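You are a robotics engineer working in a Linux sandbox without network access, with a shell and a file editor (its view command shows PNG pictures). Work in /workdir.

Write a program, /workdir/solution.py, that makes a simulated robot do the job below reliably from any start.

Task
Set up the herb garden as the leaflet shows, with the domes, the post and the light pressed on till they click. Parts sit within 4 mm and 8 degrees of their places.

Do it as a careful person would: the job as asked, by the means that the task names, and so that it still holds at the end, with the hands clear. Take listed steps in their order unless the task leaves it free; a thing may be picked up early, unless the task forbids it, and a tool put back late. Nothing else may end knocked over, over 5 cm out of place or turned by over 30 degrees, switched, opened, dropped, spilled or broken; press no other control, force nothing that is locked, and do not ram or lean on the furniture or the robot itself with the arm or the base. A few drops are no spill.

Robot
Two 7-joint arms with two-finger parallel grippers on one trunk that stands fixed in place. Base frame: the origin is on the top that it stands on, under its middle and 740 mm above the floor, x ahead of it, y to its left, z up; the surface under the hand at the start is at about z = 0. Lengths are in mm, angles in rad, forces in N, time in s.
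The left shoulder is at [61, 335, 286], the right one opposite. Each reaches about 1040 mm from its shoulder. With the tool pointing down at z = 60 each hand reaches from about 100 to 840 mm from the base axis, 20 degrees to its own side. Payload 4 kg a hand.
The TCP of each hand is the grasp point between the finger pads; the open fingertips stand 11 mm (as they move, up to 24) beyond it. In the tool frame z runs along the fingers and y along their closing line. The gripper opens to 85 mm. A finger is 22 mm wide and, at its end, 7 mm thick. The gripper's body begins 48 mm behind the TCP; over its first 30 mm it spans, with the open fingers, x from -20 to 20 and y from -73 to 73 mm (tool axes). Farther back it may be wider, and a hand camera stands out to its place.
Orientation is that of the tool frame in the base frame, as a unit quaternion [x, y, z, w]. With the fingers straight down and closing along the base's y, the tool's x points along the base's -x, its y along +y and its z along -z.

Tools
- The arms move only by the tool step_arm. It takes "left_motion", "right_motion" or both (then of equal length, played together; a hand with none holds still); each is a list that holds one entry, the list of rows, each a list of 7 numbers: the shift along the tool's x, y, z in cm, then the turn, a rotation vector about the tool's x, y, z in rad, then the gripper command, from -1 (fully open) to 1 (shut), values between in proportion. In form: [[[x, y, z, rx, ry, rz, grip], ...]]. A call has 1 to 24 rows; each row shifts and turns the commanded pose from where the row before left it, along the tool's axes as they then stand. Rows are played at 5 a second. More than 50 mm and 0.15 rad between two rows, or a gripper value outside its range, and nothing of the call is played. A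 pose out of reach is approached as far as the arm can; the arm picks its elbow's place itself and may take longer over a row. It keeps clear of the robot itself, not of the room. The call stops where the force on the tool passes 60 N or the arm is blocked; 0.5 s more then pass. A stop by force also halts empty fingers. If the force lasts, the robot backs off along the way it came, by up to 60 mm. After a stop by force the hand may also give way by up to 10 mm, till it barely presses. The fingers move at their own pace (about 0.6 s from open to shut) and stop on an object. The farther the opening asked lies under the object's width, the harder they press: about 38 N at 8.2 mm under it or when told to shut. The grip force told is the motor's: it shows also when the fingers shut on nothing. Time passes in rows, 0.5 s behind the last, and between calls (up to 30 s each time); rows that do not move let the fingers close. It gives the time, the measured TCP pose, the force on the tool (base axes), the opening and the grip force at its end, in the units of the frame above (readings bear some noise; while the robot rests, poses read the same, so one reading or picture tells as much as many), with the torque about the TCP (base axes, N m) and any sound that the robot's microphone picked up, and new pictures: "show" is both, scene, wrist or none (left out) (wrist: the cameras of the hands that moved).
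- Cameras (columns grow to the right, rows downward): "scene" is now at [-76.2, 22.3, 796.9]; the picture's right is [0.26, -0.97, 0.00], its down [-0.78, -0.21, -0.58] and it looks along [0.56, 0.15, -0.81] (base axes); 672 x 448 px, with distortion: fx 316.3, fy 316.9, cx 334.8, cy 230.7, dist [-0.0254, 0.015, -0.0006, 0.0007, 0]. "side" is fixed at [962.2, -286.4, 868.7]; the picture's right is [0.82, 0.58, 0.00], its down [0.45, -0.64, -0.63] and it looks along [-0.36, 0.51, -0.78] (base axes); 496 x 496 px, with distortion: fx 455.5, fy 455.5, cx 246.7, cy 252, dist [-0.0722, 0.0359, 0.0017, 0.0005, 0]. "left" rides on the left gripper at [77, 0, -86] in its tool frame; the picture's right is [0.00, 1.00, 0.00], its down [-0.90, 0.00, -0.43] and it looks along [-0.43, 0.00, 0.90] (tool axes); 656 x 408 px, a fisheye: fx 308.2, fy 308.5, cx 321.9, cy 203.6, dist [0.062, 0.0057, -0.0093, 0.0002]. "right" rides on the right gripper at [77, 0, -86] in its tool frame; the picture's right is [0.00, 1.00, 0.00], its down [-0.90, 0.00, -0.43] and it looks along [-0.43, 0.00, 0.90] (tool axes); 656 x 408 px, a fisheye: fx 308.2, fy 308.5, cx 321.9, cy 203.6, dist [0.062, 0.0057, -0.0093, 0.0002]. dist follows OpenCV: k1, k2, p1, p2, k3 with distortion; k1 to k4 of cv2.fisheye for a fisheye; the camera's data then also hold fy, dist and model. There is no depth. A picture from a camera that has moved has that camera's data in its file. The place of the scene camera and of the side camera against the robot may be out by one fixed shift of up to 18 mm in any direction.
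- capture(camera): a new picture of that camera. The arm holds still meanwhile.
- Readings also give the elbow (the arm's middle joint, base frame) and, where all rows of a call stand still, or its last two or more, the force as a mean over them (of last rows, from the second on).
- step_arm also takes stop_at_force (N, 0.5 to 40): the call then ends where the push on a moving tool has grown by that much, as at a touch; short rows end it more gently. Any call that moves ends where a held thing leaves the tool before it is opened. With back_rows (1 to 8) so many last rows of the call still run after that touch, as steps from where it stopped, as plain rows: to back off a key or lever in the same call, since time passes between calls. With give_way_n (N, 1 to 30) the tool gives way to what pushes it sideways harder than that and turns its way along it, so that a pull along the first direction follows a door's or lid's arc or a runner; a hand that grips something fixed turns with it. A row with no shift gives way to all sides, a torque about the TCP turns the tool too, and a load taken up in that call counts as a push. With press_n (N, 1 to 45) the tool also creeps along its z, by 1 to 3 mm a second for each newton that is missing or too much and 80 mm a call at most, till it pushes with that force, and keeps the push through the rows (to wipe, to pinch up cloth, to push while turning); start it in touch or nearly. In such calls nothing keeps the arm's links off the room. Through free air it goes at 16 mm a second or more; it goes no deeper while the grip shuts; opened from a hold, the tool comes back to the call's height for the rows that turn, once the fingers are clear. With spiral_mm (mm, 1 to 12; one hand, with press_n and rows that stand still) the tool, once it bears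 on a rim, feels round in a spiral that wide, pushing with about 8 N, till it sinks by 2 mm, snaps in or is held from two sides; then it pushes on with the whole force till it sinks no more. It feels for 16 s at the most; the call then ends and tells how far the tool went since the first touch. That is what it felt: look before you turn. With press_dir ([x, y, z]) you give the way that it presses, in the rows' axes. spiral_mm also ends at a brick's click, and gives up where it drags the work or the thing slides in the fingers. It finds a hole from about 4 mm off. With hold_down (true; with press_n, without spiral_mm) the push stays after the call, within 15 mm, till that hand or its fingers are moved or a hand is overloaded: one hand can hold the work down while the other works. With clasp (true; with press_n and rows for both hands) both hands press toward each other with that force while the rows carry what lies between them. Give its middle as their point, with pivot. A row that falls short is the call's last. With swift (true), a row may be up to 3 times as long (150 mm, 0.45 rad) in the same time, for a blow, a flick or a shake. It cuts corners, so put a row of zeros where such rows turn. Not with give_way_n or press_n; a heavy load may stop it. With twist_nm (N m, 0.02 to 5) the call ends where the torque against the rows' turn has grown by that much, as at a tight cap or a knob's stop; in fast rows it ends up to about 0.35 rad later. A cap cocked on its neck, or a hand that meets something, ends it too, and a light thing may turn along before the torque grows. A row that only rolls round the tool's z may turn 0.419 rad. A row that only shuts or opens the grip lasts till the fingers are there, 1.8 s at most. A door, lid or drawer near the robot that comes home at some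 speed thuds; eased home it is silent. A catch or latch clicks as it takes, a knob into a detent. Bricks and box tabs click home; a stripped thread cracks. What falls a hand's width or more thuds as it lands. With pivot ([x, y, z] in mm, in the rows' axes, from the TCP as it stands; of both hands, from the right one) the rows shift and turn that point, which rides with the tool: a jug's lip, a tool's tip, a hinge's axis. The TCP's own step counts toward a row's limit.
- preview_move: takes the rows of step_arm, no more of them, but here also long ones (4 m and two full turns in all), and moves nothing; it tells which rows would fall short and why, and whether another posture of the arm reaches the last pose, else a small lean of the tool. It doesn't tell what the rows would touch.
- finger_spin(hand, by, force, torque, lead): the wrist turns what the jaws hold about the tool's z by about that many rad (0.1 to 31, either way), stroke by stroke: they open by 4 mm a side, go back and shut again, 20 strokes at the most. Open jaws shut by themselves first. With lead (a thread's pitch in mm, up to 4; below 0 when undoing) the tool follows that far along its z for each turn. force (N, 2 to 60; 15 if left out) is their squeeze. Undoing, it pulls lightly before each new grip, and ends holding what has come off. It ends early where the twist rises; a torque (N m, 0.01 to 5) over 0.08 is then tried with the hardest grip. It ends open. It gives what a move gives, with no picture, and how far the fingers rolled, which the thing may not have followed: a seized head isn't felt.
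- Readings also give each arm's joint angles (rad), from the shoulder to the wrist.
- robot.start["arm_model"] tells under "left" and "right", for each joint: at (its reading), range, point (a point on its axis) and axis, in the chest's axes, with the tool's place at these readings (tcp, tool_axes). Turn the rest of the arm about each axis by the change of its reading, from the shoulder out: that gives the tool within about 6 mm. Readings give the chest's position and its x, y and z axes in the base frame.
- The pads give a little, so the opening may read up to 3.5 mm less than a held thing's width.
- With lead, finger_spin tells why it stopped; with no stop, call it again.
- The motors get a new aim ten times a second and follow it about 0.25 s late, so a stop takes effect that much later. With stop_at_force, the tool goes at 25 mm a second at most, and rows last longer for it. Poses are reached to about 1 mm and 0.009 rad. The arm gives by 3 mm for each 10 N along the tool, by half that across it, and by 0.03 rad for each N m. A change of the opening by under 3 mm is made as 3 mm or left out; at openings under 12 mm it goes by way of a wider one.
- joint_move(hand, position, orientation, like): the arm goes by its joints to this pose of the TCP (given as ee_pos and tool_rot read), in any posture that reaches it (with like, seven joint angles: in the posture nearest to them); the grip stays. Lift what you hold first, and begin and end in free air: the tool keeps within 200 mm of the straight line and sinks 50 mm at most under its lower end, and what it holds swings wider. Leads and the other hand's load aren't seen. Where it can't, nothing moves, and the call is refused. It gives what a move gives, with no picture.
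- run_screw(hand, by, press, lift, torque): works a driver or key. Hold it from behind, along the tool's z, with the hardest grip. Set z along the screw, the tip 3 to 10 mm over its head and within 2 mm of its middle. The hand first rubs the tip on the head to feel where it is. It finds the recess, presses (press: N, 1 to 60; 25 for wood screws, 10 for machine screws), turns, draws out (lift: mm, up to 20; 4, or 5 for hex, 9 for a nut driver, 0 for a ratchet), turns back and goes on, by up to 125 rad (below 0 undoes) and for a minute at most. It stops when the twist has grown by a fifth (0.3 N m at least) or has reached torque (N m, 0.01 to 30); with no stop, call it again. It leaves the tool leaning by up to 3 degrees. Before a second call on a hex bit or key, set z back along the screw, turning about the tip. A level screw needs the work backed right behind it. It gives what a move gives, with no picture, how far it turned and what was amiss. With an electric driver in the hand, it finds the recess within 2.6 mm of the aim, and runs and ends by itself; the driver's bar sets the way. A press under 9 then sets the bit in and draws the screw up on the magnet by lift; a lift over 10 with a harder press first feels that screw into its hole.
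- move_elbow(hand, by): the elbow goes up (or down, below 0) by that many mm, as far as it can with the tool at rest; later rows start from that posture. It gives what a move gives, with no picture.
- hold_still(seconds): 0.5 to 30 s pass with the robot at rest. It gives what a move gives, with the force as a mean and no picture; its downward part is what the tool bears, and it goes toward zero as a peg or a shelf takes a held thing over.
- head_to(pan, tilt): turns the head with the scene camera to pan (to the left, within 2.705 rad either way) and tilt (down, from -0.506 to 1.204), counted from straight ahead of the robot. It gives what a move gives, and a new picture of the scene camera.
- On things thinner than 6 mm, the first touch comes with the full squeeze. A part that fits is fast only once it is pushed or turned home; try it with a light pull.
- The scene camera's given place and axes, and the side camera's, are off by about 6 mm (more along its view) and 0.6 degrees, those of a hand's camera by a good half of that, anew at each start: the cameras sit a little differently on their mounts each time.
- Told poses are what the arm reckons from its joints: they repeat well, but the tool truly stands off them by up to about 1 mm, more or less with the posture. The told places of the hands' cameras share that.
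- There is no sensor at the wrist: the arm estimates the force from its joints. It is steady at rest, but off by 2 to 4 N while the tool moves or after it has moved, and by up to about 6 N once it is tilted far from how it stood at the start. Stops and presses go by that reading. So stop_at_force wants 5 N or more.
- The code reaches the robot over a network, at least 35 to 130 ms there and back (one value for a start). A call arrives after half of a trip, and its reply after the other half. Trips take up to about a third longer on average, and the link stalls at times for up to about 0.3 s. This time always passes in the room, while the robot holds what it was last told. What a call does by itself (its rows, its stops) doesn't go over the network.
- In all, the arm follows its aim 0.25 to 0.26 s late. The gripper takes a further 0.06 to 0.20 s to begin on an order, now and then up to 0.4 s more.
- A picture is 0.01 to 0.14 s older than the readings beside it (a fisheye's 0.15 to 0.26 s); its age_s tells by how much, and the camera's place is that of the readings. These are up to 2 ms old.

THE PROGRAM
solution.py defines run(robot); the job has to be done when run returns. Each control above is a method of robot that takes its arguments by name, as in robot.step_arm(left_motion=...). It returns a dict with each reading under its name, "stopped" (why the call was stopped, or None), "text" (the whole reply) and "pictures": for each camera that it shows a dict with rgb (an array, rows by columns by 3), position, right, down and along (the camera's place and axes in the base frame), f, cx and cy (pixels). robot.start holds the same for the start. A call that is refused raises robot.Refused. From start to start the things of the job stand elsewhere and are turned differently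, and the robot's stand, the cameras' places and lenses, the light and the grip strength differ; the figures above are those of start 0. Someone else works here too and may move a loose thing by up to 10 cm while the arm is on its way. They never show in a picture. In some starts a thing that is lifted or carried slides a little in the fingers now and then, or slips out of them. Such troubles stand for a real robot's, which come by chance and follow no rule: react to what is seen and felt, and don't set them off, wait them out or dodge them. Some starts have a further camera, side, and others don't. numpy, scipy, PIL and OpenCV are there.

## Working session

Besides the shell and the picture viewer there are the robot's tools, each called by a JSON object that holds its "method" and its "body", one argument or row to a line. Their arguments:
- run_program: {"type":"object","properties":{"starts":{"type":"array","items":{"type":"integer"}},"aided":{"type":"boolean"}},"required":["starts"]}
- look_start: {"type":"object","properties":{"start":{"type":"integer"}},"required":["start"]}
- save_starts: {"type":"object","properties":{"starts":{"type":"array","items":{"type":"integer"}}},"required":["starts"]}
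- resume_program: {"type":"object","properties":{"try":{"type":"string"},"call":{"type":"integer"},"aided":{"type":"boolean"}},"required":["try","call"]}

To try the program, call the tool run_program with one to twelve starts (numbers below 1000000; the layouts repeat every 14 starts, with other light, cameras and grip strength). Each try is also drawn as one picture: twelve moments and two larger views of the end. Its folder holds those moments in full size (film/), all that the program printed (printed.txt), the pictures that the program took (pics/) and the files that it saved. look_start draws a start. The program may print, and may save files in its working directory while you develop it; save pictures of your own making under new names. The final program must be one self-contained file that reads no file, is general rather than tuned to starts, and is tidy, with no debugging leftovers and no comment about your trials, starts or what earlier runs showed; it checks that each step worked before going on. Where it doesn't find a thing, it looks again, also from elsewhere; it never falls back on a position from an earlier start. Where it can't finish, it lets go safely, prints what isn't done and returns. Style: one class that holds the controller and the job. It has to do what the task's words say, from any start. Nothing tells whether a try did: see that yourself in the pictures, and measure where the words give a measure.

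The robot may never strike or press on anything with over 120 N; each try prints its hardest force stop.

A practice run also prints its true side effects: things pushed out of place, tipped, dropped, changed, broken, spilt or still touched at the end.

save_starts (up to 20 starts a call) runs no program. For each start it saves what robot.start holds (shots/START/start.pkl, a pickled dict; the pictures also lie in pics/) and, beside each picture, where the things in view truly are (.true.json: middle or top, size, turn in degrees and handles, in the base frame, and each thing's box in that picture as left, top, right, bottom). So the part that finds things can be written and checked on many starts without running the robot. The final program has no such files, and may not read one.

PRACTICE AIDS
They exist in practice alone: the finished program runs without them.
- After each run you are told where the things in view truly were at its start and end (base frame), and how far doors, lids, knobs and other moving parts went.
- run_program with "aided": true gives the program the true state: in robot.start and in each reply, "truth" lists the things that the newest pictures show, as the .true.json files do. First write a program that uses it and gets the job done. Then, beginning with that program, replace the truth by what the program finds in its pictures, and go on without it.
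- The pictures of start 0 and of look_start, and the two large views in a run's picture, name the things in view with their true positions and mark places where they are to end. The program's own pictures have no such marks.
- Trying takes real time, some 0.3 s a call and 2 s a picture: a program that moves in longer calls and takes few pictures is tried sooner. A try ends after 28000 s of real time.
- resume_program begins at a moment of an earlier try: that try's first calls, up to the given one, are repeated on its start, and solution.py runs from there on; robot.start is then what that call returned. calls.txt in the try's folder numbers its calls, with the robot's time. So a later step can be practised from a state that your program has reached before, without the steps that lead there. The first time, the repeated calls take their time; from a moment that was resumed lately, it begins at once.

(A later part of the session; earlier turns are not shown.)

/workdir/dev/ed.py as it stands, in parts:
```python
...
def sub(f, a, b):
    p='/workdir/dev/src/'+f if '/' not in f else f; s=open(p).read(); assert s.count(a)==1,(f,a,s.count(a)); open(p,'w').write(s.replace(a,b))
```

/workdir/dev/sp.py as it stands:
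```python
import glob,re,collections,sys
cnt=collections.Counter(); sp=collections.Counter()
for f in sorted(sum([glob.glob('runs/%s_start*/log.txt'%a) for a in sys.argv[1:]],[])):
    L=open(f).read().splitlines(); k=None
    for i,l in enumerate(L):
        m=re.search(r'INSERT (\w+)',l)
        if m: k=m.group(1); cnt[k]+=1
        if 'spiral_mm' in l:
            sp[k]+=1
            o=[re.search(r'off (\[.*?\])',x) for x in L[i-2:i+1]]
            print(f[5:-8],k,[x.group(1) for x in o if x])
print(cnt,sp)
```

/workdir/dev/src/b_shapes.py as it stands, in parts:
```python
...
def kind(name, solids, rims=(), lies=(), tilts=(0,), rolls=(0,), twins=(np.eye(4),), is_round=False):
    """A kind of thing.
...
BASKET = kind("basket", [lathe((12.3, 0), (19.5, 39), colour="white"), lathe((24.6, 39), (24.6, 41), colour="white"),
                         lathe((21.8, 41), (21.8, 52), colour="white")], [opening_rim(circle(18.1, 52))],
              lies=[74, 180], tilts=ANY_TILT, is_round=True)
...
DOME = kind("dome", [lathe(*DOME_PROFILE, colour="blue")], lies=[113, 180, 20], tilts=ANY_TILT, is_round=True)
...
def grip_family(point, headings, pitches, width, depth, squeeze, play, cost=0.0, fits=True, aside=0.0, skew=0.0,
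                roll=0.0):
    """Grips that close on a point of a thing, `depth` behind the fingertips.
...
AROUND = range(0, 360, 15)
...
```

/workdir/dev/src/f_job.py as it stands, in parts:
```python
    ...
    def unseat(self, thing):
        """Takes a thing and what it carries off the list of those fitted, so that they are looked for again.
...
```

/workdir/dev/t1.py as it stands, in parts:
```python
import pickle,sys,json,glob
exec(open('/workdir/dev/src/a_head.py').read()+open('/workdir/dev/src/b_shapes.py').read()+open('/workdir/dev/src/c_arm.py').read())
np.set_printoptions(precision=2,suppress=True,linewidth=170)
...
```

{"method": "run_program", "body": {
  "starts": [139,140,141,142,143,144,145,146]
}}

```text
start 139: the program ran to its end; ended at 939 s after 577 calls; force stops 0; side effects: none; picture: runs/049_start139/film.png
truly, at the start (base frame, mm): herb garden tank middle [583.0, 170.0, 39.0], turned 75.0 degrees; grow deck middle [856.0, 198.0, 22.0], turned -89.0 degrees; grow basket middle [368.0, 282.0, 36.0], turned 35.0 degrees; peat plug middle [272.0, 319.0, 38.0], turned -168.0 degrees; grow basket middle [352.0, 193.0, 36.0], turned -179.0 degrees; peat plug middle [238.0, 241.0, 38.0], turned 69.0 degrees; grow basket middle [354.0, 103.0, 36.0], turned -179.0 degrees; peat plug middle [282.0, 102.0, 38.0], turned -179.0 degrees; grow dome middle [220.0, 158.0, 25.0], turned -50.0 degrees; grow dome middle [154.0, 355.0, 21.0], turned 160.0 degrees; grow dome middle [192.0, 34.0, 23.0], turned 13.0 degrees; lamp post middle [154.0, 190.0, 24.0], turned 1.0 degrees; grow light middle [1008.0, 201.0, 21.0], turned -89.0 degrees; herb garden leaflet middle [601.0, -101.0, 133.0], turned -179.0 degrees; herb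 garden parts board middle [258.0, 191.0, 12.0], turned -179.0 degrees
truly, at the end (base frame, mm): herb garden tank middle [584.0, 170.0, 39.0], turned 75.0 degrees; grow deck middle [598.0, 165.0, 84.0], turned -105.0 degrees; grow basket middle [620.0, 247.0, 69.0], turned 84.0 degrees; peat plug middle [619.0, 246.0, 74.0], turned 126.0 degrees; grow basket middle [576.0, 82.0, 69.0], turned 135.0 degrees; peat plug middle [575.0, 82.0, 74.0], turned 153.0 degrees; grow basket middle [598.0, 164.0, 69.0], turned 134.0 degrees; peat plug middle [598.0, 165.0, 74.0], turned -144.0 degrees; grow dome middle [598.0, 164.0, 101.0], turned -136.0 degrees; grow dome middle [620.0, 247.0, 101.0], turned 167.0 degrees; grow dome middle [576.0, 82.0, 101.0], turned -12.0 degrees; lamp post middle [529.0, 184.0, 150.0], turned 75.0 degrees; grow light middle [569.0, 173.0, 242.0], turned 75.0 degrees; herb garden leaflet middle [601.0, -101.0, 133.0], turned -179.0 degrees
Setback: stopped in row 4 (left hand): the held thing left the tool; the commanded pose is now the measured on
Setback: stopped in row 4 (left hand): the arm was blocked; the commanded pose is now the measured one
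Setback: the basket slipped out
Setback: the basket slipped out
Setback: stopped in row 4 (left hand): the held thing left the tool; the commanded pose is now the measured on
The herb garden is set up. | sim 939 real 1177

start 140: the program ran to its end; ended at 793 s after 494 calls; force stops 0; side effects: none; picture: runs/049_start140/film.png
truly, at the start (base frame, mm): herb garden tank middle [552.0, 225.0, 39.0], turned -87.0 degrees; grow deck middle [743.0, 197.0, 22.0], turned -90.0 degrees; grow basket middle [229.0, 276.0, 36.0], turned 82.0 degrees; peat plug middle [422.0, 280.0, 12.0], turned 127.0 degrees; grow basket middle [357.0, 200.0, 36.0], turned 180.0 degrees; peat plug middle [393.0, 364.0, 28.0], turned 73.0 degrees; grow basket middle [372.0, 127.0, 36.0], turned 44.0 degrees; peat plug middle [284.0, 111.0, 38.0], turned 180.0 degrees; grow dome middle [284.0, 346.0, 25.0], turned 97.0 degrees; grow dome middle [217.0, 201.0, 25.0], turned 180.0 degrees; grow dome middle [216.0, 111.0, 25.0], turned 180.0 degrees; lamp post middle [159.0, 201.0, 24.0], turned 0.0 degrees; grow light middle [958.0, 198.0, 21.0], turned 4.0 degrees; herb garden leaflet middle [594.0, -105.0, 133.0], turned 172.0 degrees; herb garden parts board middle [263.0, 201.0, 12.0], turned 180.0 degrees
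truly, at the end (base frame, mm): herb garden tank middle [552.0, 226.0, 39.0], turned -87.0 degrees; grow deck middle [536.0, 226.0, 84.0], turned -87.0 degrees; grow basket middle [532.0, 311.0, 69.0], turned 164.0 degrees; peat plug middle [532.0, 309.0, 74.0], turned 107.0 degrees; grow basket middle [536.0, 227.0, 69.0], turned 156.0 degrees; peat plug middle [537.0, 227.0, 74.0], turned 79.0 degrees; grow basket middle [541.0, 140.0, 69.0], turned 28.0 degrees; peat plug middle [541.0, 142.0, 74.0], turned -166.0 degrees; grow dome middle [536.0, 227.0, 101.0], turned 66.0 degrees; grow dome middle [541.0, 140.0, 101.0], turned 127.0 degrees; grow dome middle [532.0, 311.0, 101.0], turned 143.0 degrees; lamp post middle [609.0, 229.0, 150.0], turned -87.0 degrees; grow light middle [566.0, 227.0, 241.0], turned -87.0 degrees; herb garden leaflet middle [594.0, -105.0, 133.0], turned 172.0 degrees
Setback: stopped in row 13 (left hand): the held thing left the tool; the commanded pose is now the measured o
The herb garden is set up. | sim 793 real 1021

start 141: the program ran to its end; ended at 663 s after 436 calls; force stops 0; side effects: none; picture: runs/049_start141/film.png
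truly, at the start (base frame, mm): herb garden tank middle [561.0, 208.0, 39.0], turned 103.0 degrees; grow deck middle [806.0, 264.0, 22.0], turned -95.0 degrees; grow basket middle [394.0, 325.0, 36.0], turned -95.0 degrees; peat plug middle [292.0, 293.0, 38.0], turned 104.0 degrees; grow basket middle [406.0, 214.0, 36.0], turned -74.0 degrees; peat plug middle [323.0, 202.0, 38.0], turned 179.0 degrees; grow basket middle [393.0, 110.0, 36.0], turned 179.0 degrees; peat plug middle [321.0, 112.0, 38.0], turned 179.0 degrees; grow dome middle [303.0, 362.0, 22.0], turned 119.0 degrees; grow dome middle [255.0, 204.0, 25.0], turned 179.0 degrees; grow dome middle [253.0, 114.0, 25.0], turned 179.0 degrees; lamp post middle [197.0, 205.0, 24.0], turned -1.0 degrees; grow light middle [968.0, 175.0, 21.0], turned 82.0 degrees; herb garden leaflet middle [512.0, -104.0, 133.0], turned -173.0 degrees; herb garden parts board middle [301.0, 203.0, 12.0], turned 179.0 degrees
truly, at the end (base frame, mm): herb garden tank middle [561.0, 208.0, 39.0], turned 103.0 degrees; grow deck middle [577.0, 212.0, 84.0], turned -77.0 degrees; grow basket middle [597.0, 128.0, 69.0], turned -135.0 degrees; peat plug middle [598.0, 129.0, 74.0], turned 48.0 degrees; grow basket middle [578.0, 212.0, 69.0], turned -99.0 degrees; peat plug middle [557.0, 294.0, 74.0], turned -157.0 degrees; grow basket middle [558.0, 295.0, 69.0], turned 160.0 degrees; peat plug middle [576.0, 211.0, 74.0], turned -150.0 degrees; grow dome middle [597.0, 128.0, 101.0], turned 72.0 degrees; grow dome middle [558.0, 295.0, 101.0], turned 137.0 degrees; grow dome middle [578.0, 212.0, 101.0], turned 153.0 degrees; lamp post middle [505.0, 195.0, 150.0], turned 103.0 degrees; grow light middle [547.0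, 204.0, 242.0], turned 103.0 degrees; herb garden leaflet middle [512.0, -104.0, 133.0], turned -173.0 degrees
The herb garden is set up. | sim 663 real 717

start 142: the program ran to its end; ended at 720 s after 473 calls; force stops 0; side effects: none; picture: runs/049_start142/film.png
truly, at the start (base frame, mm): herb garden tank middle [596.0, 244.0, 39.0], turned 61.0 degrees; grow deck middle [824.0, 213.0, 22.0], turned -92.0 degrees; grow basket middle [190.0, 348.0, 36.0], turned 127.0 degrees; peat plug middle [297.0, 292.0, 38.0], turned 180.0 degrees; grow basket middle [240.0, 127.0, 36.0], turned -43.0 degrees; peat plug middle [297.0, 202.0, 38.0], turned 180.0 degrees; grow basket middle [348.0, 121.0, 36.0], turned 89.0 degrees; peat plug middle [236.0, 268.0, 38.0], turned -84.0 degrees; grow dome middle [271.0, 348.0, 25.0], turned -176.0 degrees; grow dome middle [229.0, 202.0, 25.0], turned -180.0 degrees; grow dome middle [421.0, 118.0, 21.0], turned -92.0 degrees; lamp post middle [171.0, 202.0, 24.0], turned 0.0 degrees; grow light middle [997.0, 172.0, 21.0], turned 100.0 degrees; herb garden leaflet middle [541.0, -102.0, 133.0], turned 169.0 degrees; herb garden parts board middle [275.0, 202.0, 12.0], turned 180.0 degrees
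truly, at the end (base frame, mm): herb garden tank middle [596.0, 244.0, 39.0], turned 61.0 degrees; grow deck middle [610.0, 236.0, 84.0], turned -119.0 degrees; grow basket middle [568.0, 163.0, 69.0], turned -14.0 degrees; peat plug middle [653.0, 310.0, 74.0], turned 132.0 degrees; grow basket middle [611.0, 237.0, 69.0], turned 40.0 degrees; peat plug middle [611.0, 238.0, 74.0], turned 145.0 degrees; grow basket middle [652.0, 310.0, 69.0], turned 152.0 degrees; peat plug middle [568.0, 164.0, 74.0], turned -28.0 degrees; grow dome middle [611.0, 237.0, 101.0], turned -94.0 degrees; grow dome middle [568.0, 163.0, 101.0], turned -100.0 degrees; grow dome middle [652.0, 310.0, 101.0], turned -3.0 degrees; lamp post middle [546.0, 272.0, 150.0], turned 61.0 degrees; grow light middle [583.0, 251.0, 242.0], turned 60.0 degrees; herb garden leaflet middle [541.0, -102.0, 133.0], turned 169.0 degrees
The herb garden is set up. | sim 720 real 737

start 143: the program ran to its end; ended at 747 s after 468 calls; force stops 0; side effects: none; picture: runs/049_start143/film.png
truly, at the start (base frame, mm): herb garden tank middle [574.0, 232.0, 39.0], turned 1.0 degrees; grow deck middle [809.0, 170.0, 22.0], turned -90.0 degrees; grow basket middle [378.0, 325.0, 36.0], turned 13.0 degrees; peat plug middle [224.0, 363.0, 28.0], turned -168.0 degrees; grow basket middle [369.0, 202.0, 36.0], turned -180.0 degrees; peat plug middle [317.0, 334.0, 38.0], turned 8.0 degrees; grow basket middle [441.0, 99.0, 19.0], turned 79.0 degrees; peat plug middle [164.0, 60.0, 38.0], turned 170.0 degrees; grow dome middle [229.0, 292.0, 25.0], turned 180.0 degrees; grow dome middle [229.0, 202.0, 25.0], turned -180.0 degrees; grow dome middle [229.0, 112.0, 25.0],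 turned -180.0 degrees; lamp post middle [171.0, 202.0, 24.0], turned 0.0 degrees; grow light middle [1029.0, 161.0, 20.0], turned 7.0 degrees; herb garden leaflet middle [583.0, -106.0, 133.0], turned 177.0 degrees; herb garden parts board middle [275.0, 202.0, 12.0], turned -180.0 degrees
truly, at the end (base frame, mm): herb garden tank middle [574.0, 232.0, 39.0], turned 1.0 degrees; grow deck middle [574.0, 216.0, 84.0], turned -179.0 degrees; grow basket middle [574.0, 218.0, 69.0], turned 0.0 degrees; peat plug middle [488.0, 214.0, 74.0], turned 28.0 degrees; grow basket middle [660.0, 218.0, 69.0], turned -176.0 degrees; peat plug middle [660.0, 217.0, 74.0], turned -76.0 degrees; grow basket middle [488.0, 215.0, 69.0], turned 22.0 degrees; peat plug middle [575.0, 217.0, 74.0], turned -123.0 degrees; grow dome middle [488.0, 215.0, 101.0], turned 23.0 degrees; grow dome middle [574.0, 218.0, 101.0], turned -100.0 degrees; grow dome middle [660.0, 218.0, 101.0], turned -129.0 degrees; lamp post middle [572.0, 289.0, 150.0], turned 1.0 degrees; grow light middle [573.0, 247.0, 242.0], turned 1.0 degrees; herb garden leaflet middle [583.0, -106.0, 133.0], turned 177.0 degrees
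The herb garden is set up. | sim 746 real 750

start 144: the program ran to its end; ended at 812 s after 507 calls; force stops 0; side effects: none; picture: runs/049_start144/film.png
truly, at the start (base frame, mm): herb garden tank middle [577.0, 220.0, 39.0], turned 77.0 degrees; grow deck middle [830.0, 183.0, 22.0], turned -93.0 degrees; grow basket middle [235.0, 127.0, 36.0], turned 26.0 degrees; peat plug middle [312.0, 283.0, 38.0], turned 175.0 degrees; grow basket middle [459.0, 189.0, 20.0], turned -75.0 degrees; peat plug middle [201.0, 345.0, 38.0], turned -169.0 degrees; grow basket middle [402.0, 104.0, 36.0], turned 171.0 degrees; peat plug middle [295.0, 104.0, 38.0], turned 175.0 degrees; grow dome middle [402.0, 348.0, 21.0], turned -63.0 degrees; grow dome middle [244.0, 214.0, 25.0], turned 33.0 degrees; grow dome middle [189.0, 46.0, 23.0], turned -32.0 degrees; lamp post middle [178.0, 205.0, 24.0], turned -5.0 degrees; grow light middle [983.0, 167.0, 21.0], turned -92.0 degrees; herb garden leaflet middle [522.0, -92.0, 133.0], turned 178.0 degrees; herb garden parts board middle [281.0, 195.0, 12.0], turned 175.0 degrees
truly, at the end (base frame, mm): herb garden tank middle [577.0, 220.0, 39.0], turned 77.0 degrees; grow deck middle [593.0, 217.0, 84.0], turned -103.0 degrees; grow basket middle [593.0, 217.0, 69.0], turned 3.0 degrees; peat plug middle [574.0, 135.0, 74.0], turned 116.0 degrees; grow basket middle [612.0, 299.0, 69.0], turned -134.0 degrees; peat plug middle [612.0, 297.0, 74.0], turned -108.0 degrees; grow basket middle [575.0, 135.0, 69.0], turned 137.0 degrees; peat plug middle [592.0, 217.0, 74.0], turned -166.0 degrees; grow dome middle [593.0, 217.0, 101.0], turned -24.0 degrees; grow dome middle [575.0,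 135.0, 101.0], turned 130.0 degrees; grow dome middle [612.0, 299.0, 101.0], turned 129.0 degrees; lamp post middle [522.0, 232.0, 150.0], turned 77.0 degrees; grow light middle [563.0, 223.0, 242.0], turned 77.0 degrees; herb garden leaflet middle [522.0, -92.0, 133.0], turned 178.0 degrees
The herb garden is set up. | sim 812 real 833

start 145: the program ran to its end; ended at 695 s after 463 calls; force stops 0; side effects: none; picture: runs/049_start145/film.png
truly, at the start (base frame, mm): herb garden tank middle [553.0, 207.0, 39.0], turned -88.0 degrees; grow deck middle [733.0, 196.0, 22.0], turned -94.0 degrees; grow basket middle [342.0, 330.0, 36.0], turned -81.0 degrees; peat plug middle [279.0, 284.0, 38.0], turned -177.0 degrees; grow basket middle [356.0, 197.0, 36.0], turned -177.0 degrees; peat plug middle [215.0, 337.0, 38.0], turned 103.0 degrees; grow basket middle [360.0, 107.0, 36.0], turned -177.0 degrees; peat plug middle [288.0, 104.0, 38.0], turned -177.0 degrees; grow dome middle [211.0, 280.0, 25.0], turned -177.0 degrees; grow dome middle [238.0, 204.0, 25.0], turned 158.0 degrees; grow dome middle [192.0, 47.0, 25.0], turned 4.0 degrees; lamp post middle [158.0, 188.0, 24.0], turned 3.0 degrees; grow light middle [885.0, 185.0, 21.0], turned -94.0 degrees; herb garden leaflet middle [598.0, -101.0, 133.0], turned 174.0 degrees; herb garden parts board middle [262.0, 193.0, 12.0], turned -177.0 degrees
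truly, at the end (base frame, mm): herb garden tank middle [553.0, 207.0, 39.0], turned -88.0 degrees; grow deck middle [537.0, 207.0, 84.0], turned -88.0 degrees; grow basket middle [536.0, 207.0, 69.0], turned -131.0 degrees; peat plug middle [540.0, 123.0, 74.0], turned 152.0 degrees; grow basket middle [539.0, 122.0, 69.0], turned -166.0 degrees; peat plug middle [533.0, 293.0, 74.0], turned 30.0 degrees; grow basket middle [534.0, 293.0, 69.0], turned 117.0 degrees; peat plug middle [536.0, 206.0, 74.0], turned -142.0 degrees; grow dome middle [536.0, 207.0, 101.0], turned 101.0 degrees; grow dome middle [534.0, 293.0, 101.0], turned -121.0 degrees; grow dome middle [539.0, 122.0, 101.0], turned -19.0 degrees; lamp post middle [610.0, 209.0, 150.0], turned -88.0 degrees; grow light middle [568.0, 208.0, 242.0], turned -88.0 degrees; herb garden leaflet middle [598.0, -101.0, 133.0], turned 174.0 degrees
Setback: moved: basket
The herb garden is set up. | sim 695 real 715

start 146: the program ran to its end; ended at 745 s after 486 calls; force stops 0; side effects: none; picture: runs/049_start146/film.png
truly, at the start (base frame, mm): herb garden tank middle [586.0, 164.0, 39.0], turned -80.0 degrees; grow deck middle [791.0, 199.0, 22.0], turned 76.0 degrees; grow basket middle [453.0, 327.0, 19.0], turned 38.0 degrees; peat plug middle [212.0, 332.0, 38.0], turned -5.0 degrees; grow basket middle [364.0, 207.0, 36.0], turned 178.0 degrees; peat plug middle [218.0, 281.0, 38.0], turned 135.0 degrees; grow basket middle [456.0, 119.0, 20.0], turned -126.0 degrees; peat plug middle [343.0, 142.0, 38.0], turned -16.0 degrees; grow dome middle [275.0, 368.0, 22.0], turned -148.0 degrees; grow dome middle [225.0, 212.0, 25.0], turned 178.0 degrees; grow dome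 middle [222.0, 122.0, 25.0], turned 178.0 degrees; lamp post middle [167.0, 213.0, 24.0], turned -2.0 degrees; grow light middle [990.0, 143.0, 21.0], turned -74.0 degrees; herb garden leaflet middle [574.0, -103.0, 133.0], turned 179.0 degrees; herb garden parts board middle [270.0, 210.0, 12.0], turned 178.0 degrees
truly, at the end (base frame, mm): herb garden tank middle [586.0, 164.0, 39.0], turned -80.0 degrees; grow deck middle [571.0, 161.0, 84.0], turned 100.0 degrees; grow basket middle [557.0, 244.0, 69.0], turned -35.0 degrees; peat plug middle [557.0, 243.0, 74.0], turned -176.0 degrees; grow basket middle [570.0, 161.0, 69.0], turned 156.0 degrees; peat plug middle [586.0, 76.0, 74.0], turned -149.0 degrees; grow basket middle [587.0, 76.0, 69.0], turned -149.0 degrees; peat plug middle [570.0, 162.0, 74.0], turned 3.0 degrees; grow dome middle [587.0, 76.0, 101.0], turned 73.0 degrees; grow dome middle [570.0, 161.0, 101.0], turned 128.0 degrees; grow dome middle [557.0, 244.0, 101.0], turned 150.0 degrees; lamp post middle [642.0, 174.0, 150.0], turned -80.0 degrees; grow light middle [601.0, 166.0, 242.0], turned -80.0 degrees; herb garden leaflet middle [574.0, -103.0, 133.0], turned 179.0 degrees
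The herb garden is set up. | sim 745 real 764
```

```bash
cd /workdir; grep -n -B7 -A7 "basket slipped" runs/049_start139/log.txt | cut -c1-190 | head -50; grep "Setback\|find_missing" runs/049_start139/log.txt | cut -c1-150;  python dev/sp.py 049 | tail -1; grep -c PRESS runs/04[89]_start*/log.txt | tr '\n' ' '
```

```text
92- 363.5   follow v48 True agree 0.81->0.82/60 moved [-0.2 -0.5  0. ] 0.0 basket at [354.5 101.1  36. ] tilt 0.0 yaw 69.6
93- 366.6   follow v49 True agree 0.80->0.80/69 moved [0.2 0.  0. ] 0.0 basket at [354.7 101.1  36.1] tilt 0.0 yaw 69.6
94- 373.4   in hand v50 agree 0.76/53 w 42.8 [-0.1  0.1 -0.2] [-0.4  0.3 -0. ] basket at [353.9 101.1  80.5] tilt 0.6 yaw 69.5
95- 373.4 INSERT basket 2 lean 0 head -75
96- 377.8   in hand v51 agree 0.73/53 w 42.4 [ 0.2  0.  -0.2] [ 0.1  0.3 -0. ] basket at [601.1 165.4 128.5] tilt 0.5 yaw 30.0
97- 377.8   follow v51 True agree 0.83->0.86/177 moved [ 0.1  0.8 -0.3] 0.1 garden
98- 384.3      {'stop_at_force': 7} off [1.5 0.1 8.1] F [-0.1 -1.4  1.6] w 37.6 stopped in row 12 (left hand): the force on the tool changed by as much as was asked; the  
99:Setback: the basket slipped out
100- 386.8      {} [601.3 164.7 133.2] F [-1.  -1.5 -0.2] w 35.5 stopped in row 3 (left hand): the held thing left the tool; the commanded pose is now the  
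101- 388.6 INSERT basket 2 lean 1 head 45
102:Setback: the basket slipped out
103- 417.7   follow v56 True agree 0.76->0.81/154 moved [-0.6 -0.5  0.5] 0.7 basket at [599.6 163.5  69.5] tilt 0.7 yaw 74.9
104- 417.7 find_missing 4 views up to v56 True ['basket at [600.4 163.8  69. ] tilt 0.0 yaw 74.9']
105- 417.7 choose 1.8s cost 4.1 
106- 417.7 FETCH plug at [273.4 317.9  38. ] tilt 0.0 yaw -33.3 grip at [ 7.7  4.4 64.4] lean 30 head -3 w 29.0
107- 425.6   follow v57 True agree 0.86->0.87/33 moved [0.  0.3 0. ] 0.0 plug at [273.4 318.2  38. ] tilt 0.0 yaw -33.3
108- 428.7   follow v58 True agree 0.85->0.85/37 moved [-0.  -0.2  0. ] 0.0 plug at [273.4 318.   38.1] tilt 0.0 yaw -33.3
109- 437.0   in hand v59 agree 0.90/27 w 29.3 [-0.5  0.  -0.2] [-0.3 -0.1  0.1] plug at [272.5 317.2  82.1] tilt 0.3 yaw -33.0
  65.1 find_missing 12 views up to v11 True []
Setback: stopped in row 4 (left hand): the held thing left the tool; the commanded pose is now the measured one
 137.8 find_missing 4 views up to v17 True ['deck at [855.  201.6  21.5] tilt 0.0 yaw 91.1']
Setback: stopped in row 4 (left hand): the arm was blocked; the commanded pose is now the measured one
Setback: the basket slipped out
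Setback: the basket slipped out
 417.7 find_missing 4 views up to v56 True ['basket at [600.4 163.8  69. ] tilt 0.0 yaw 74.9']
Setback: stopped in row 4 (left hand): the held thing left the tool; the commanded pose is now the measured one
 827.9 find_missing 4 views up to v121 True ['light at [860.4 197.3  21. ] tilt 0.0 yaw 135.1']
Counter({'basket': 25, 'plug': 24, 'dome': 24, 'deck': 8, 'post': 8, 'light': 8}) Counter({'dome': 4, 'light': 1})
runs/048_start131/log.txt:0 runs/048_start132/log.txt:0 runs/048_start133/log.txt:0 runs/048_start134/log.txt:0 runs/048_start135/log.txt:0 runs/048_start136/log.txt:0 runs/048_start137/log.txt:0 runs/048_start138/log.txt:0 runs/049_start139/log.txt:0 runs/049_start140/log.txt:0 runs/049_start141/log.txt:0 runs/049_start142/log.txt:1 runs/049_start143/log.txt:0 runs/049_start144/log.txt:1 runs/049_start145/log.txt:0 runs/049_start146/log.txt:0 
```

```bash
cd /workdir; cp -r dev/src dev/src_v10; dev/mk.sh final; wc -l solution.py; awk 'length>120' solution.py | wc -l; grep -n "pickle\|truth\|open(\|print(\|imwrite\|TODO\|debug" solution.py; grep -n "#" solution.py | grep -v "# ----" ; python -m pyflakes solution.py 2>&1 | head; python - <<'E'
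import re,ast
s=open('/workdir/solution.py').read(); t=ast.parse(s)
names=[n.name for n in ast.walk(t) if isinstance(n,(ast.FunctionDef,ast.ClassDef))]
names+=[x.id for n in t.body if isinstance(n,ast.Assign) for x in n.targets if isinstance(x,ast.Name)]
print('unused',[n for n in names if len(re.findall(r'\b'+n+r'\b',s))<2])
print('attrs',[a for a in set(re.findall(r'self\.(\w+) =',s)) if len(re.findall(r'self\.'+a+r'\b',s))<2])
E
cat dev/src/b2_lens.py; sed -n '/def unseat/,/def choose/p;/def advance/,/def measure_post/p' solution.py; grep -n -A2 "^POD" solution.py
```

```text
2076 solution.py
0
2057:            print("Stopping:", stuck)
2060:            print("Setback:", setback)
2072:        print("Not done: " + ", ".join(undone) if undone else "The herb garden is set up.")
258:# Each colour's log red/green, log blue/green and log green, how the first two follow the third, and the spreads.
381:# Room that the left hand leaves to its own arm's foot and to the head's mast.
383:# Room that is left free round a part for the hand to get at it.
477:# Places, headings and tilts of the tool from which the hand camera sees the whole work area from all sides.
995:                full = 0.42 if thing.kind is POST and lean(thing.pose) < 30 else 0.6  # upright, it mirrors the table
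1801:        # Pushed any harder, a dome would only slide in the fingers.
1823:        # The post's foot is too far from the hand to slide on the rim, so it is set down anew a little aside.
1870:        if silent and self.tool()[2, 3] < tool[2, 3] - 0.3:  # it was home already
python3.13: No module named pyflakes
unused ['__init__']
attrs []


# ---------------------------------------------------------------- pictures

def to_pixels(lens, local):
    """The fisheye's pixels for points in the camera's frame."""
    off_axis = np.hypot(local[..., 0], local[..., 1])
    angle = np.minimum(np.arctan2(off_axis, local[..., 2]), 1.5)
    scale = angle * np.polyval(lens.curve, angle * angle) / np.maximum(off_axis, 1e-9)
    return lens.centre + lens.focal * scale[..., None] * local[..., :2]


def project(view, points):
    return to_pixels(view.lens, (points - view.camera[:3, 3]) @ view.camera[:3, :3])


def sample(image, pixels):
    """An image's values between its pixels; zero outside it."""
    flat = pixels.reshape(-1, 2).astype(np.float32)
    padded = np.zeros((len(flat) // 1024 + 1, 1024, 2), np.float32)
    padded.reshape(-1, 2)[:len(flat)] = flat
    values = cv2.remap(image, padded, None, cv2.INTER_LINEAR)
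    return values.reshape(-1, *image.shape[2:])[:len(flat)].reshape(pixels.shape[:-1] + image.shape[2:])


def shadow(view, solids, pose, grow=0):
    """The pixels that solids cover."""
    mask = np.zeros(view.image.shape[:2], np.uint8)
    for body in solids:
        points = apply(pose, np.vstack([body.corners, body.edges.points]))
        ahead = unit(points - view.camera[:3, 3]) @ view.camera[:3, 2] > 0.2
        if ahead.sum() > 2:
            cv2.fillConvexPoly(mask, cv2.convexHull(np.round(project(view, points[ahead])).astype(np.int32)), 1)
    return cv2.dilate(mask, np.ones((2 * grow + 1,) * 2, np.uint8)) if grow else mask


def blocked(eye, points, solids, pose):
    """Whether solids stand between the eye and the points."""
    back = inverse(pose)
    eye, points = apply(back, [eye])[0], apply(back, points)
    way = points - eye
    length = np.linalg.norm(way, axis=1)
    out = np.zeros(len(points), bool)
    for body in solids:
        middle = (body.low + body.high) / 2 - eye
        near = np.flatnonzero(np.linalg.norm(np.cross(way, middle), axis=1) / length
                              < np.linalg.norm(body.high - body.low) / 2)
        slope = way[near] @ body.normals.T
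        with np.errstate(divide="ignore", invalid="ignore"):
            crossing = (body.offsets - 0.3 - body.normals @ eye) / slope
        enter = np.where(slope <= 0, crossing, 0).max(1, initial=0)
        leave = np.where(slope > 0, crossing, 1).min(1, initial=1)
        out[near] |= (enter < leave) & (enter < 1 - 0.5 / length[near])
    return out
    def unseat(self, thing):
        """Takes a thing and what it carries off the list of those fitted, so that they are looked for again.

        A basket with its dome clicked on counts from then on as a single thing, a pod.
        """
        seat = next(seat for seat in self.seats if seat.thing is thing)
        if thing.kind is DOME and thing.clicked:
            return self.unseat(seat.carrier.thing)
        carried = [other for other in self.seats if other.carrier is seat and other.thing]
        if any(other.kind is DOME and other.thing.clicked for other in carried):
            seat.kind = thing.kind = POD
        for other in carried:
            if thing.kind is POD:
                self.seats.remove(other)
                self.things.remove(other.thing)
            else:
                self.unseat(other.thing)
        seat.thing, thing.seated = None, False
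        self.lose(thing, fell=True)

    def choose(self, part):
    def advance(self):
        """Does the next piece of the job; returns False once there is none."""
        if self.table is None:
            self.park_right_hand()
            self.survey()
        if self.missing():
            self.search()
        for thing in self.things:
            if not thing.seated and thing is not self.held:
                self.take_seat(thing)
        unpressed = [thing for thing in self.garden()[1:] if thing.kind.button and not thing.clicked]
        if not self.garden_measured:
            self.review()
        elif self.held:
            self.deliver()
        elif unpressed:
            self.press_from_above(unpressed[0])
        elif self.due():
            self.take_next()
        else:
            return False
        return True

    def review(self):
        """Measures the garden and how its open baskets sit, and makes sure that no part has left its seat."""
        views = self.measure_garden()
        if len(self.garden()) == 2:
            self.fit(self.garden(), views, [FLAT, FLAT], (2.5, 2))
        self.garden_measured = True
        for seat in self.seats:
            agreement, shown = self.agreement([seat.thing], views) if seat.thing else (1, 0)
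            if shown > 30 and agreement < 0.35:
                self.unseat(seat.thing)
                self.garden_measured = False
                raise Setback("the " + seat.kind.name + " has left its seat")
        for seat in self.free_seats(DOME) if self.due() is DOME else ():
            basket = seat.carrier.thing
            basket.pose = self.seat_poses(seat.carrier)[0]
            self.fit([basket], views, [PLAY], (3, 2, 1.5))

    def measure_post(self):
359:POD = kind("pod", BASKET.solids[:2] + [lathe((24.3, 41), *((r, z + 43) for r, z in DOME_PROFILE[1:]), colour="blue")],
360-           lies=[74, 90], tilts=ANY_TILT, is_round=True)
361-POST = kind("post", [solid(trapezium(14, 10, 9, 0), trapezium(14, 10, 9, 35), colour="black"),
--
425:POD.grips = grip_family((0, 0, 48.5), AROUND, [0, 10, -10], 49.0, 4.0, 6, 18) + [
426-    grip for grip in BASKET.grips if grip.width == 49.0]
427-PLUG.grips = (grip_family((0, 0, 49), AROUND, [0] + both_ways(*range(10, 81, 10)), 29.0, 6.5, 5, 20)
```

```bash
cd /workdir; python - <<'E'
exec(open('dev/ed.py').read())
sub('b_shapes.py','''POD.grips = grip_family((0, 0, 48.5), AROUND, [0, 10, -10], 49.0, 4.0, 6, 18) + [
    grip for grip in BASKET.grips if grip.width == 49.0]
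''','''POD.grips = (grip_family((0, 0, 48.5), AROUND, [0, 10, -10], 49.0, 4.0, 6, 18)
             + [grip for grip in BASKET.grips if grip.width == 49.0])
''')
sub('b_shapes.py','''POD = kind("pod",''','''# A basket with its plug inside and its dome clicked on.
POD = kind("pod",''')
sub('f_job.py','''as a single thing, a pod.
        """
        seat = next(seat for seat in self.seats if seat.thing is thing)
        if thing.kind is DOME and thing.clicked:
            return self.unseat(seat.carrier.thing)
''','''as a single thing, a pod.
        """
        seat = next(seat for seat in self.seats if seat.thing is thing)
        if thing.kind is DOME and thing.clicked:
            seat, thing = seat.carrier, seat.carrier.thing
''')
E
dev/mk.sh final; md5sum solution.py; cp solution.py dev/final_v10.py
```

```text
7b01ef7c39760bcf3b6d19a85c7319b0  solution.py
```

{"method": "run_program", "body": {
  "starts": [147,148,149,150,151,152,153]
}}

```text
start 147: the program ran to its end; ended at 793 s after 495 calls; force stops 0; side effects: none; picture: runs/050_start147/film.png
truly, at the start (base frame, mm): herb garden tank middle [591.0, 218.0, 39.0], turned 99.0 degrees; grow deck middle [812.0, 189.0, 22.0], turned -78.0 degrees; grow basket middle [384.0, 300.0, 36.0], turned 100.0 degrees; peat plug middle [231.0, 289.0, 38.0], turned -8.0 degrees; grow basket middle [394.0, 222.0, 36.0], turned 141.0 degrees; peat plug middle [305.0, 197.0, 38.0], turned 175.0 degrees; grow basket middle [371.0, 145.0, 36.0], turned 170.0 degrees; peat plug middle [316.0, 362.0, 28.0], turned -108.0 degrees; grow dome middle [194.0, 365.0, 23.0], turned 137.0 degrees; grow dome middle [235.0, 176.0, 25.0], turned -77.0 degrees; grow dome middle [145.0, 59.0,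 20.0], turned 104.0 degrees; lamp post middle [180.0, 209.0, 24.0], turned -5.0 degrees; grow light middle [1012.0, 204.0, 23.0], turned 132.0 degrees; herb garden leaflet middle [517.0, -100.0, 133.0], turned 178.0 degrees; herb garden parts board middle [283.0, 199.0, 12.0], turned 175.0 degrees
truly, at the end (base frame, mm): herb garden tank middle [591.0, 218.0, 39.0], turned 99.0 degrees; grow deck middle [607.0, 221.0, 84.0], turned -81.0 degrees; grow basket middle [607.0, 221.0, 69.0], turned 55.0 degrees; peat plug middle [608.0, 221.0, 74.0], turned -61.0 degrees; grow basket middle [594.0, 306.0, 69.0], turned 102.0 degrees; peat plug middle [619.0, 134.0, 74.0], turned -173.0 degrees; grow basket middle [619.0, 136.0, 69.0], turned 148.0 degrees; peat plug middle [593.0, 307.0, 74.0], turned -149.0 degrees; grow dome middle [607.0, 221.0, 101.0], turned 9.0 degrees; grow dome middle [594.0, 306.0, 101.0], turned 41.0 degrees; grow dome middle [619.0, 136.0, 101.0], turned 122.0 degrees; lamp post middle [535.0, 209.0, 150.0], turned 99.0 degrees; grow light middle [576.0, 215.0, 242.0], turned 98.0 degrees; herb garden leaflet middle [517.0, -100.0, 133.0], turned 178.0 degrees
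Setback: the fingers missed the light
Setback: stopped in row 17 (left hand): the held thing left the tool; the commanded pose is now the measured one
The herb garden is set up.

start 148: the program ran to its end; ended at 683 s after 467 calls; force stops 0; side effects: none; picture: runs/050_start148/film.png
truly, at the start (base frame, mm): herb garden tank middle [558.0, 177.0, 39.0], turned -83.0 degrees; grow deck middle [821.0, 218.0, 22.0], turned -91.0 degrees; grow basket middle [352.0, 302.0, 36.0], turned 71.0 degrees; peat plug middle [187.0, 364.0, 28.0], turned -5.0 degrees; grow basket middle [369.0, 202.0, 36.0], turned -180.0 degrees; peat plug middle [297.0, 202.0, 38.0], turned -180.0 degrees; grow basket middle [394.0, 104.0, 36.0], turned -120.0 degrees; peat plug middle [327.0, 120.0, 38.0], turned 179.0 degrees; grow dome middle [248.0, 329.0, 25.0], turned 20.0 degrees; grow dome middle [229.0, 202.0, 25.0], turned -180.0 degrees; grow dome middle [229.0, 112.0, 25.0], turned -180.0 degrees; lamp post middle [171.0, 202.0, 24.0], turned 0.0 degrees; grow light middle [1027.0, 222.0, 21.0], turned -165.0 degrees; herb garden leaflet middle [587.0, -88.0, 133.0], turned -178.0 degrees; herb garden parts board middle [275.0, 202.0, 12.0], turned -180.0 degrees
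truly, at the end (base frame, mm): herb garden tank middle [558.0, 177.0, 39.0], turned -83.0 degrees; grow deck middle [542.0, 175.0, 84.0], turned -83.0 degrees; grow basket middle [543.0, 175.0, 69.0], turned 28.0 degrees; peat plug middle [544.0, 175.0, 74.0], turned -152.0 degrees; grow basket middle [531.0, 260.0, 69.0], turned 144.0 degrees; peat plug middle [554.0, 92.0, 74.0], turned 135.0 degrees; grow basket middle [554.0, 91.0, 69.0], turned -129.0 degrees; peat plug middle [531.0, 261.0, 74.0], turned -140.0 degrees; grow dome middle [531.0, 260.0, 101.0], turned -73.0 degrees; grow dome middle [543.0, 175.0, 101.0], turned 132.0 degrees; grow dome middle [554.0, 91.0, 101.0], turned 147.0 degrees; lamp post middle [614.0, 184.0, 150.0], turned -83.0 degrees; grow light middle [572.0, 180.0, 242.0], turned -84.0 degrees; herb garden leaflet middle [587.0, -88.0, 133.0], turned -178.0 degrees
The herb garden is set up.

start 149: the program ran to its end; ended at 752 s after 491 calls; force stops 0; side effects: none; picture: runs/050_start149/film.png
truly, at the start (base frame, mm): herb garden tank middle [571.0, 224.0, 39.0], turned -55.0 degrees; grow deck middle [802.0, 230.0, 22.0], turned -92.0 degrees; grow basket middle [325.0, 310.0, 36.0], turned -65.0 degrees; peat plug middle [230.0, 282.0, 38.0], turned -177.0 degrees; grow basket middle [362.0, 196.0, 36.0], turned -180.0 degrees; peat plug middle [290.0, 195.0, 38.0], turned -180.0 degrees; grow basket middle [363.0, 106.0, 36.0], turned -180.0 degrees; peat plug middle [155.0, 59.0, 38.0], turned 43.0 degrees; grow dome middle [213.0, 359.0, 21.0], turned 127.0 degrees; grow dome middle [222.0, 195.0, 25.0], turned -180.0 degrees; grow dome middle [223.0, 105.0, 25.0], turned -180.0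 degrees; lamp post middle [164.0, 194.0, 24.0], turned 0.0 degrees; grow light middle [1013.0, 240.0, 21.0], turned -99.0 degrees; herb garden leaflet middle [487.0, -90.0, 133.0], turned 175.0 degrees; herb garden parts board middle [268.0, 195.0, 12.0], turned -180.0 degrees
truly, at the end (base frame, mm): herb garden tank middle [571.0, 224.0, 39.0], turned -55.0 degrees; grow deck middle [558.0, 215.0, 84.0], turned -55.0 degrees; grow basket middle [607.0, 145.0, 69.0], turned -81.0 degrees; peat plug middle [509.0, 283.0, 74.0], turned 165.0 degrees; grow basket middle [558.0, 216.0, 69.0], turned -179.0 degrees; peat plug middle [557.0, 217.0, 74.0], turned -160.0 degrees; grow basket middle [510.0, 284.0, 69.0], turned -171.0 degrees; grow dome middle [510.0, 284.0, 101.0], turned 8.0 degrees; grow dome middle [558.0, 216.0, 101.0], turned 143.0 degrees; grow dome middle [607.0, 145.0, 101.0], turned 176.0 degrees; lamp post middle [618.0, 256.0, 150.0], turned -55.0 degrees; grow light middle [583.0, 232.0, 241.0], turned -56.0 degrees; herb garden leaflet middle [487.0, -90.0, 133.0], turned 175.0 degrees
Setback: stopped in row 4 (left hand): the arm was blocked; the commanded pose is now the measured one
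The herb garden is set up.

start 150: the program ran to its end; ended at 711 s after 456 calls; force stops 0; side effects: none; picture: runs/050_start150/film.png
truly, at the start (base frame, mm): herb garden tank middle [526.0, 233.0, 39.0], turned 90.0 degrees; grow deck middle [753.0, 180.0, 22.0], turned -76.0 degrees; grow basket middle [377.0, 320.0, 36.0], turned -39.0 degrees; peat plug middle [276.0, 316.0, 38.0], turned -166.0 degrees; grow basket middle [351.0, 194.0, 36.0], turned 178.0 degrees; peat plug middle [351.0, 246.0, 38.0], turned -92.0 degrees; grow basket middle [348.0, 104.0, 36.0], turned 178.0 degrees; peat plug middle [276.0, 107.0, 38.0], turned 178.0 degrees; grow dome middle [215.0, 364.0, 21.0], turned -68.0 degrees; grow dome middle [211.0, 199.0, 25.0], turned 178.0 degrees; grow dome middle [208.0, 109.0, 25.0], turned 178.0 degrees; lamp post middle [154.0, 202.0, 24.0], turned -2.0 degrees; grow light middle [940.0, 276.0, 21.0], turned -26.0 degrees; herb garden leaflet middle [642.0, -105.0, 133.0], turned -178.0 degrees; herb garden parts board middle [257.0, 198.0, 12.0], turned 178.0 degrees
truly, at the end (base frame, mm): herb garden tank middle [525.0, 231.0, 39.0], turned 88.0 degrees; grow deck middle [540.0, 231.0, 84.0], turned -92.0 degrees; grow basket middle [537.0, 147.0, 69.0], turned -94.0 degrees; peat plug middle [538.0, 148.0, 74.0], turned 128.0 degrees; grow basket middle [540.0, 231.0, 69.0], turned 162.0 degrees; peat plug middle [544.0, 316.0, 74.0], turned -77.0 degrees; grow basket middle [544.0, 317.0, 69.0], turned 149.0 degrees; peat plug middle [541.0, 231.0, 74.0], turned -154.0 degrees; grow dome middle [537.0, 147.0, 101.0], turned 150.0 degrees; grow dome middle [544.0, 317.0, 101.0],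 turned -78.0 degrees; grow dome middle [540.0, 231.0, 101.0], turned 137.0 degrees; lamp post middle [468.0, 234.0, 150.0], turned 88.0 degrees; grow light middle [510.0, 232.0, 242.0], turned 88.0 degrees; herb garden leaflet middle [642.0, -105.0, 133.0], turned -178.0 degrees
The herb garden is set up.

start 151: the program ran to its end; ended at 796 s after 499 calls; force stops 0; side effects: none; picture: runs/050_start151/film.png
truly, at the start (base frame, mm): herb garden tank middle [607.0, 170.0, 39.0], turned 87.0 degrees; grow deck middle [800.0, 183.0, 22.0], turned 86.0 degrees; grow basket middle [300.0, 376.0, 19.0], turned 139.0 degrees; peat plug middle [158.0, 323.0, 38.0], turned 15.0 degrees; grow basket middle [396.0, 220.0, 36.0], turned -14.0 degrees; peat plug middle [221.0, 174.0, 38.0], turned 26.0 degrees; grow basket middle [393.0, 139.0, 36.0], turned 78.0 degrees; peat plug middle [302.0, 103.0, 38.0], turned -179.0 degrees; grow dome middle [229.0, 282.0, 25.0], turned -179.0 degrees; grow dome middle [401.0, 348.0, 20.0], turned 24.0 degrees; grow dome middle [234.0, 102.0, 25.0], turned -179.0 degrees; lamp post middle [173.0, 190.0, 24.0], turned 1.0 degrees; grow light middle [1018.0, 182.0, 19.0], turned -28.0 degrees; herb garden leaflet middle [619.0, -95.0, 133.0], turned -176.0 degrees; herb garden parts board middle [277.0, 193.0, 12.0], turned -179.0 degrees
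truly, at the end (base frame, mm): herb garden tank middle [607.0, 170.0, 39.0], turned 87.0 degrees; grow deck middle [624.0, 169.0, 84.0], turned 87.0 degrees; grow basket middle [620.0, 84.0, 69.0], turned -37.0 degrees; peat plug middle [622.0, 84.0, 74.0], turned -142.0 degrees; grow basket middle [624.0, 169.0, 69.0], turned -59.0 degrees; peat plug middle [629.0, 256.0, 74.0], turned 16.0 degrees; grow basket middle [629.0, 255.0, 69.0], turned 39.0 degrees; peat plug middle [624.0, 170.0, 74.0], turned -156.0 degrees; grow dome middle [629.0, 255.0, 101.0], turned -85.0 degrees; grow dome middle [620.0, 84.0, 101.0], turned -144.0 degrees; grow dome middle [624.0, 169.0, 101.0], turned 138.0 degrees; lamp post middle [550.0, 173.0, 150.0], turned 87.0 degrees; grow light middle [592.0, 170.0, 242.0], turned 86.0 degrees; herb garden leaflet middle [619.0, -95.0, 133.0], turned -176.0 degrees
Setback: moved: dome
The herb garden is set up.

start 152: the program ran to its end; ended at 699 s after 458 calls; force stops 0; side effects: none; picture: runs/050_start152/film.png
truly, at the start (base frame, mm): herb garden tank middle [575.0, 172.0, 39.0], turned 180.0 degrees; grow deck middle [807.0, 215.0, 22.0], turned -95.0 degrees; grow basket middle [360.0, 273.0, 36.0], turned 72.0 degrees; peat plug middle [435.0, 376.0, 12.0], turned 139.0 degrees; grow basket middle [369.0, 202.0, 36.0], turned -180.0 degrees; peat plug middle [297.0, 202.0, 38.0], turned -180.0 degrees; grow basket middle [393.0, 109.0, 36.0], turned -14.0 degrees; peat plug middle [297.0, 112.0, 38.0], turned -180.0 degrees; grow dome middle [248.0, 349.0, 25.0], turned 89.0 degrees; grow dome middle [160.0, 43.0, 21.0], turned -162.0 degrees; grow dome middle [229.0, 112.0, 25.0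], turned -180.0 degrees; lamp post middle [171.0, 202.0, 24.0], turned 0.0 degrees; grow light middle [1024.0, 210.0, 21.0], turned -168.0 degrees; herb garden leaflet middle [599.0, -94.0, 133.0], turned -178.0 degrees; herb garden parts board middle [275.0, 202.0, 12.0], turned -180.0 degrees
truly, at the end (base frame, mm): herb garden tank middle [575.0, 172.0, 39.0], turned -180.0 degrees; grow deck middle [575.0, 188.0, 84.0], turned 180.0 degrees; grow basket middle [574.0, 188.0, 69.0], turned 58.0 degrees; peat plug middle [662.0, 189.0, 74.0], turned 10.0 degrees; grow basket middle [661.0, 188.0, 69.0], turned -164.0 degrees; peat plug middle [491.0, 190.0, 74.0], turned -170.0 degrees; grow basket middle [491.0, 189.0, 69.0], turned 13.0 degrees; peat plug middle [573.0, 188.0, 74.0], turned -146.0 degrees; grow dome middle [491.0, 189.0, 101.0], turned 94.0 degrees; grow dome middle [661.0, 188.0, 101.0], turned -65.0 degrees; grow dome middle [574.0, 188.0, 101.0], turned -135.0 degrees; lamp post middle [575.0, 115.0, 150.0], turned -180.0 degrees; grow light middle [575.0, 157.0, 242.0], turned -180.0 degrees; herb garden leaflet middle [599.0, -94.0, 133.0], turned -178.0 degrees
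The herb garden is set up.

start 153: the program ran to its end; ended at 967 s after 517 calls; force stops 0; side effects: none; picture: runs/050_start153/film.png
truly, at the start (base frame, mm): herb garden tank middle [583.0, 170.0, 39.0], turned 75.0 degrees; grow deck middle [856.0, 199.0, 22.0], turned -89.0 degrees; grow basket middle [368.0, 282.0, 36.0], turned 36.0 degrees; peat plug middle [272.0, 320.0, 38.0], turned -168.0 degrees; grow basket middle [352.0, 193.0, 36.0], turned -179.0 degrees; peat plug middle [238.0, 241.0, 38.0], turned 69.0 degrees; grow basket middle [354.0, 103.0, 36.0], turned -179.0 degrees; peat plug middle [282.0, 102.0, 38.0], turned -179.0 degrees; grow dome middle [220.0, 158.0, 25.0], turned -50.0 degrees; grow dome middle [154.0, 355.0, 21.0], turned 160.0 degrees; grow dome middle [192.0, 34.0, 23.0], turned 13.0 degrees; lamp post middle [154.0, 190.0, 24.0], turned 1.0 degrees; grow light middle [1008.0, 201.0, 21.0], turned -89.0 degrees; herb garden leaflet middle [601.0, -101.0, 133.0], turned -179.0 degrees; herb garden parts board middle [258.0, 191.0, 12.0], turned -179.0 degrees
truly, at the end (base frame, mm): herb garden tank middle [583.0, 170.0, 39.0], turned 75.0 degrees; grow deck middle [598.0, 165.0, 84.0], turned -105.0 degrees; grow basket middle [620.0, 247.0, 69.0], turned 89.0 degrees; peat plug middle [598.0, 164.0, 74.0], turned 97.0 degrees; grow basket middle [576.0, 84.0, 69.0], turned 127.0 degrees; peat plug middle [621.0, 247.0, 74.0], turned 30.0 degrees; grow basket middle [598.0, 165.0, 69.0], turned 146.0 degrees; peat plug middle [576.0, 85.0, 74.0], turned -162.0 degrees; grow dome middle [598.0, 165.0, 101.0], turned -143.0 degrees; grow dome middle [443.0, 273.0, 15.0], turned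 -124.0 degrees; grow dome middle [576.0, 84.0, 101.0], turned -4.0 degrees; lamp post middle [154.0, 190.0, 24.0], turned 1.0 degrees; grow light middle [871.0, 221.0, 21.0], turned 131.0 degrees; herb garden leaflet middle [601.0, -101.0, 133.0], turned -179.0 degrees
Setback: stopped in row 4 (left hand): the arm was blocked; the commanded pose is now the measured one
Setback: stopped in row 10 (left hand): the held thing left the tool; the commanded pose is now the measured one
Setback: moved: dome
Stopping: not found: dome
Not done: dome, post, light
```

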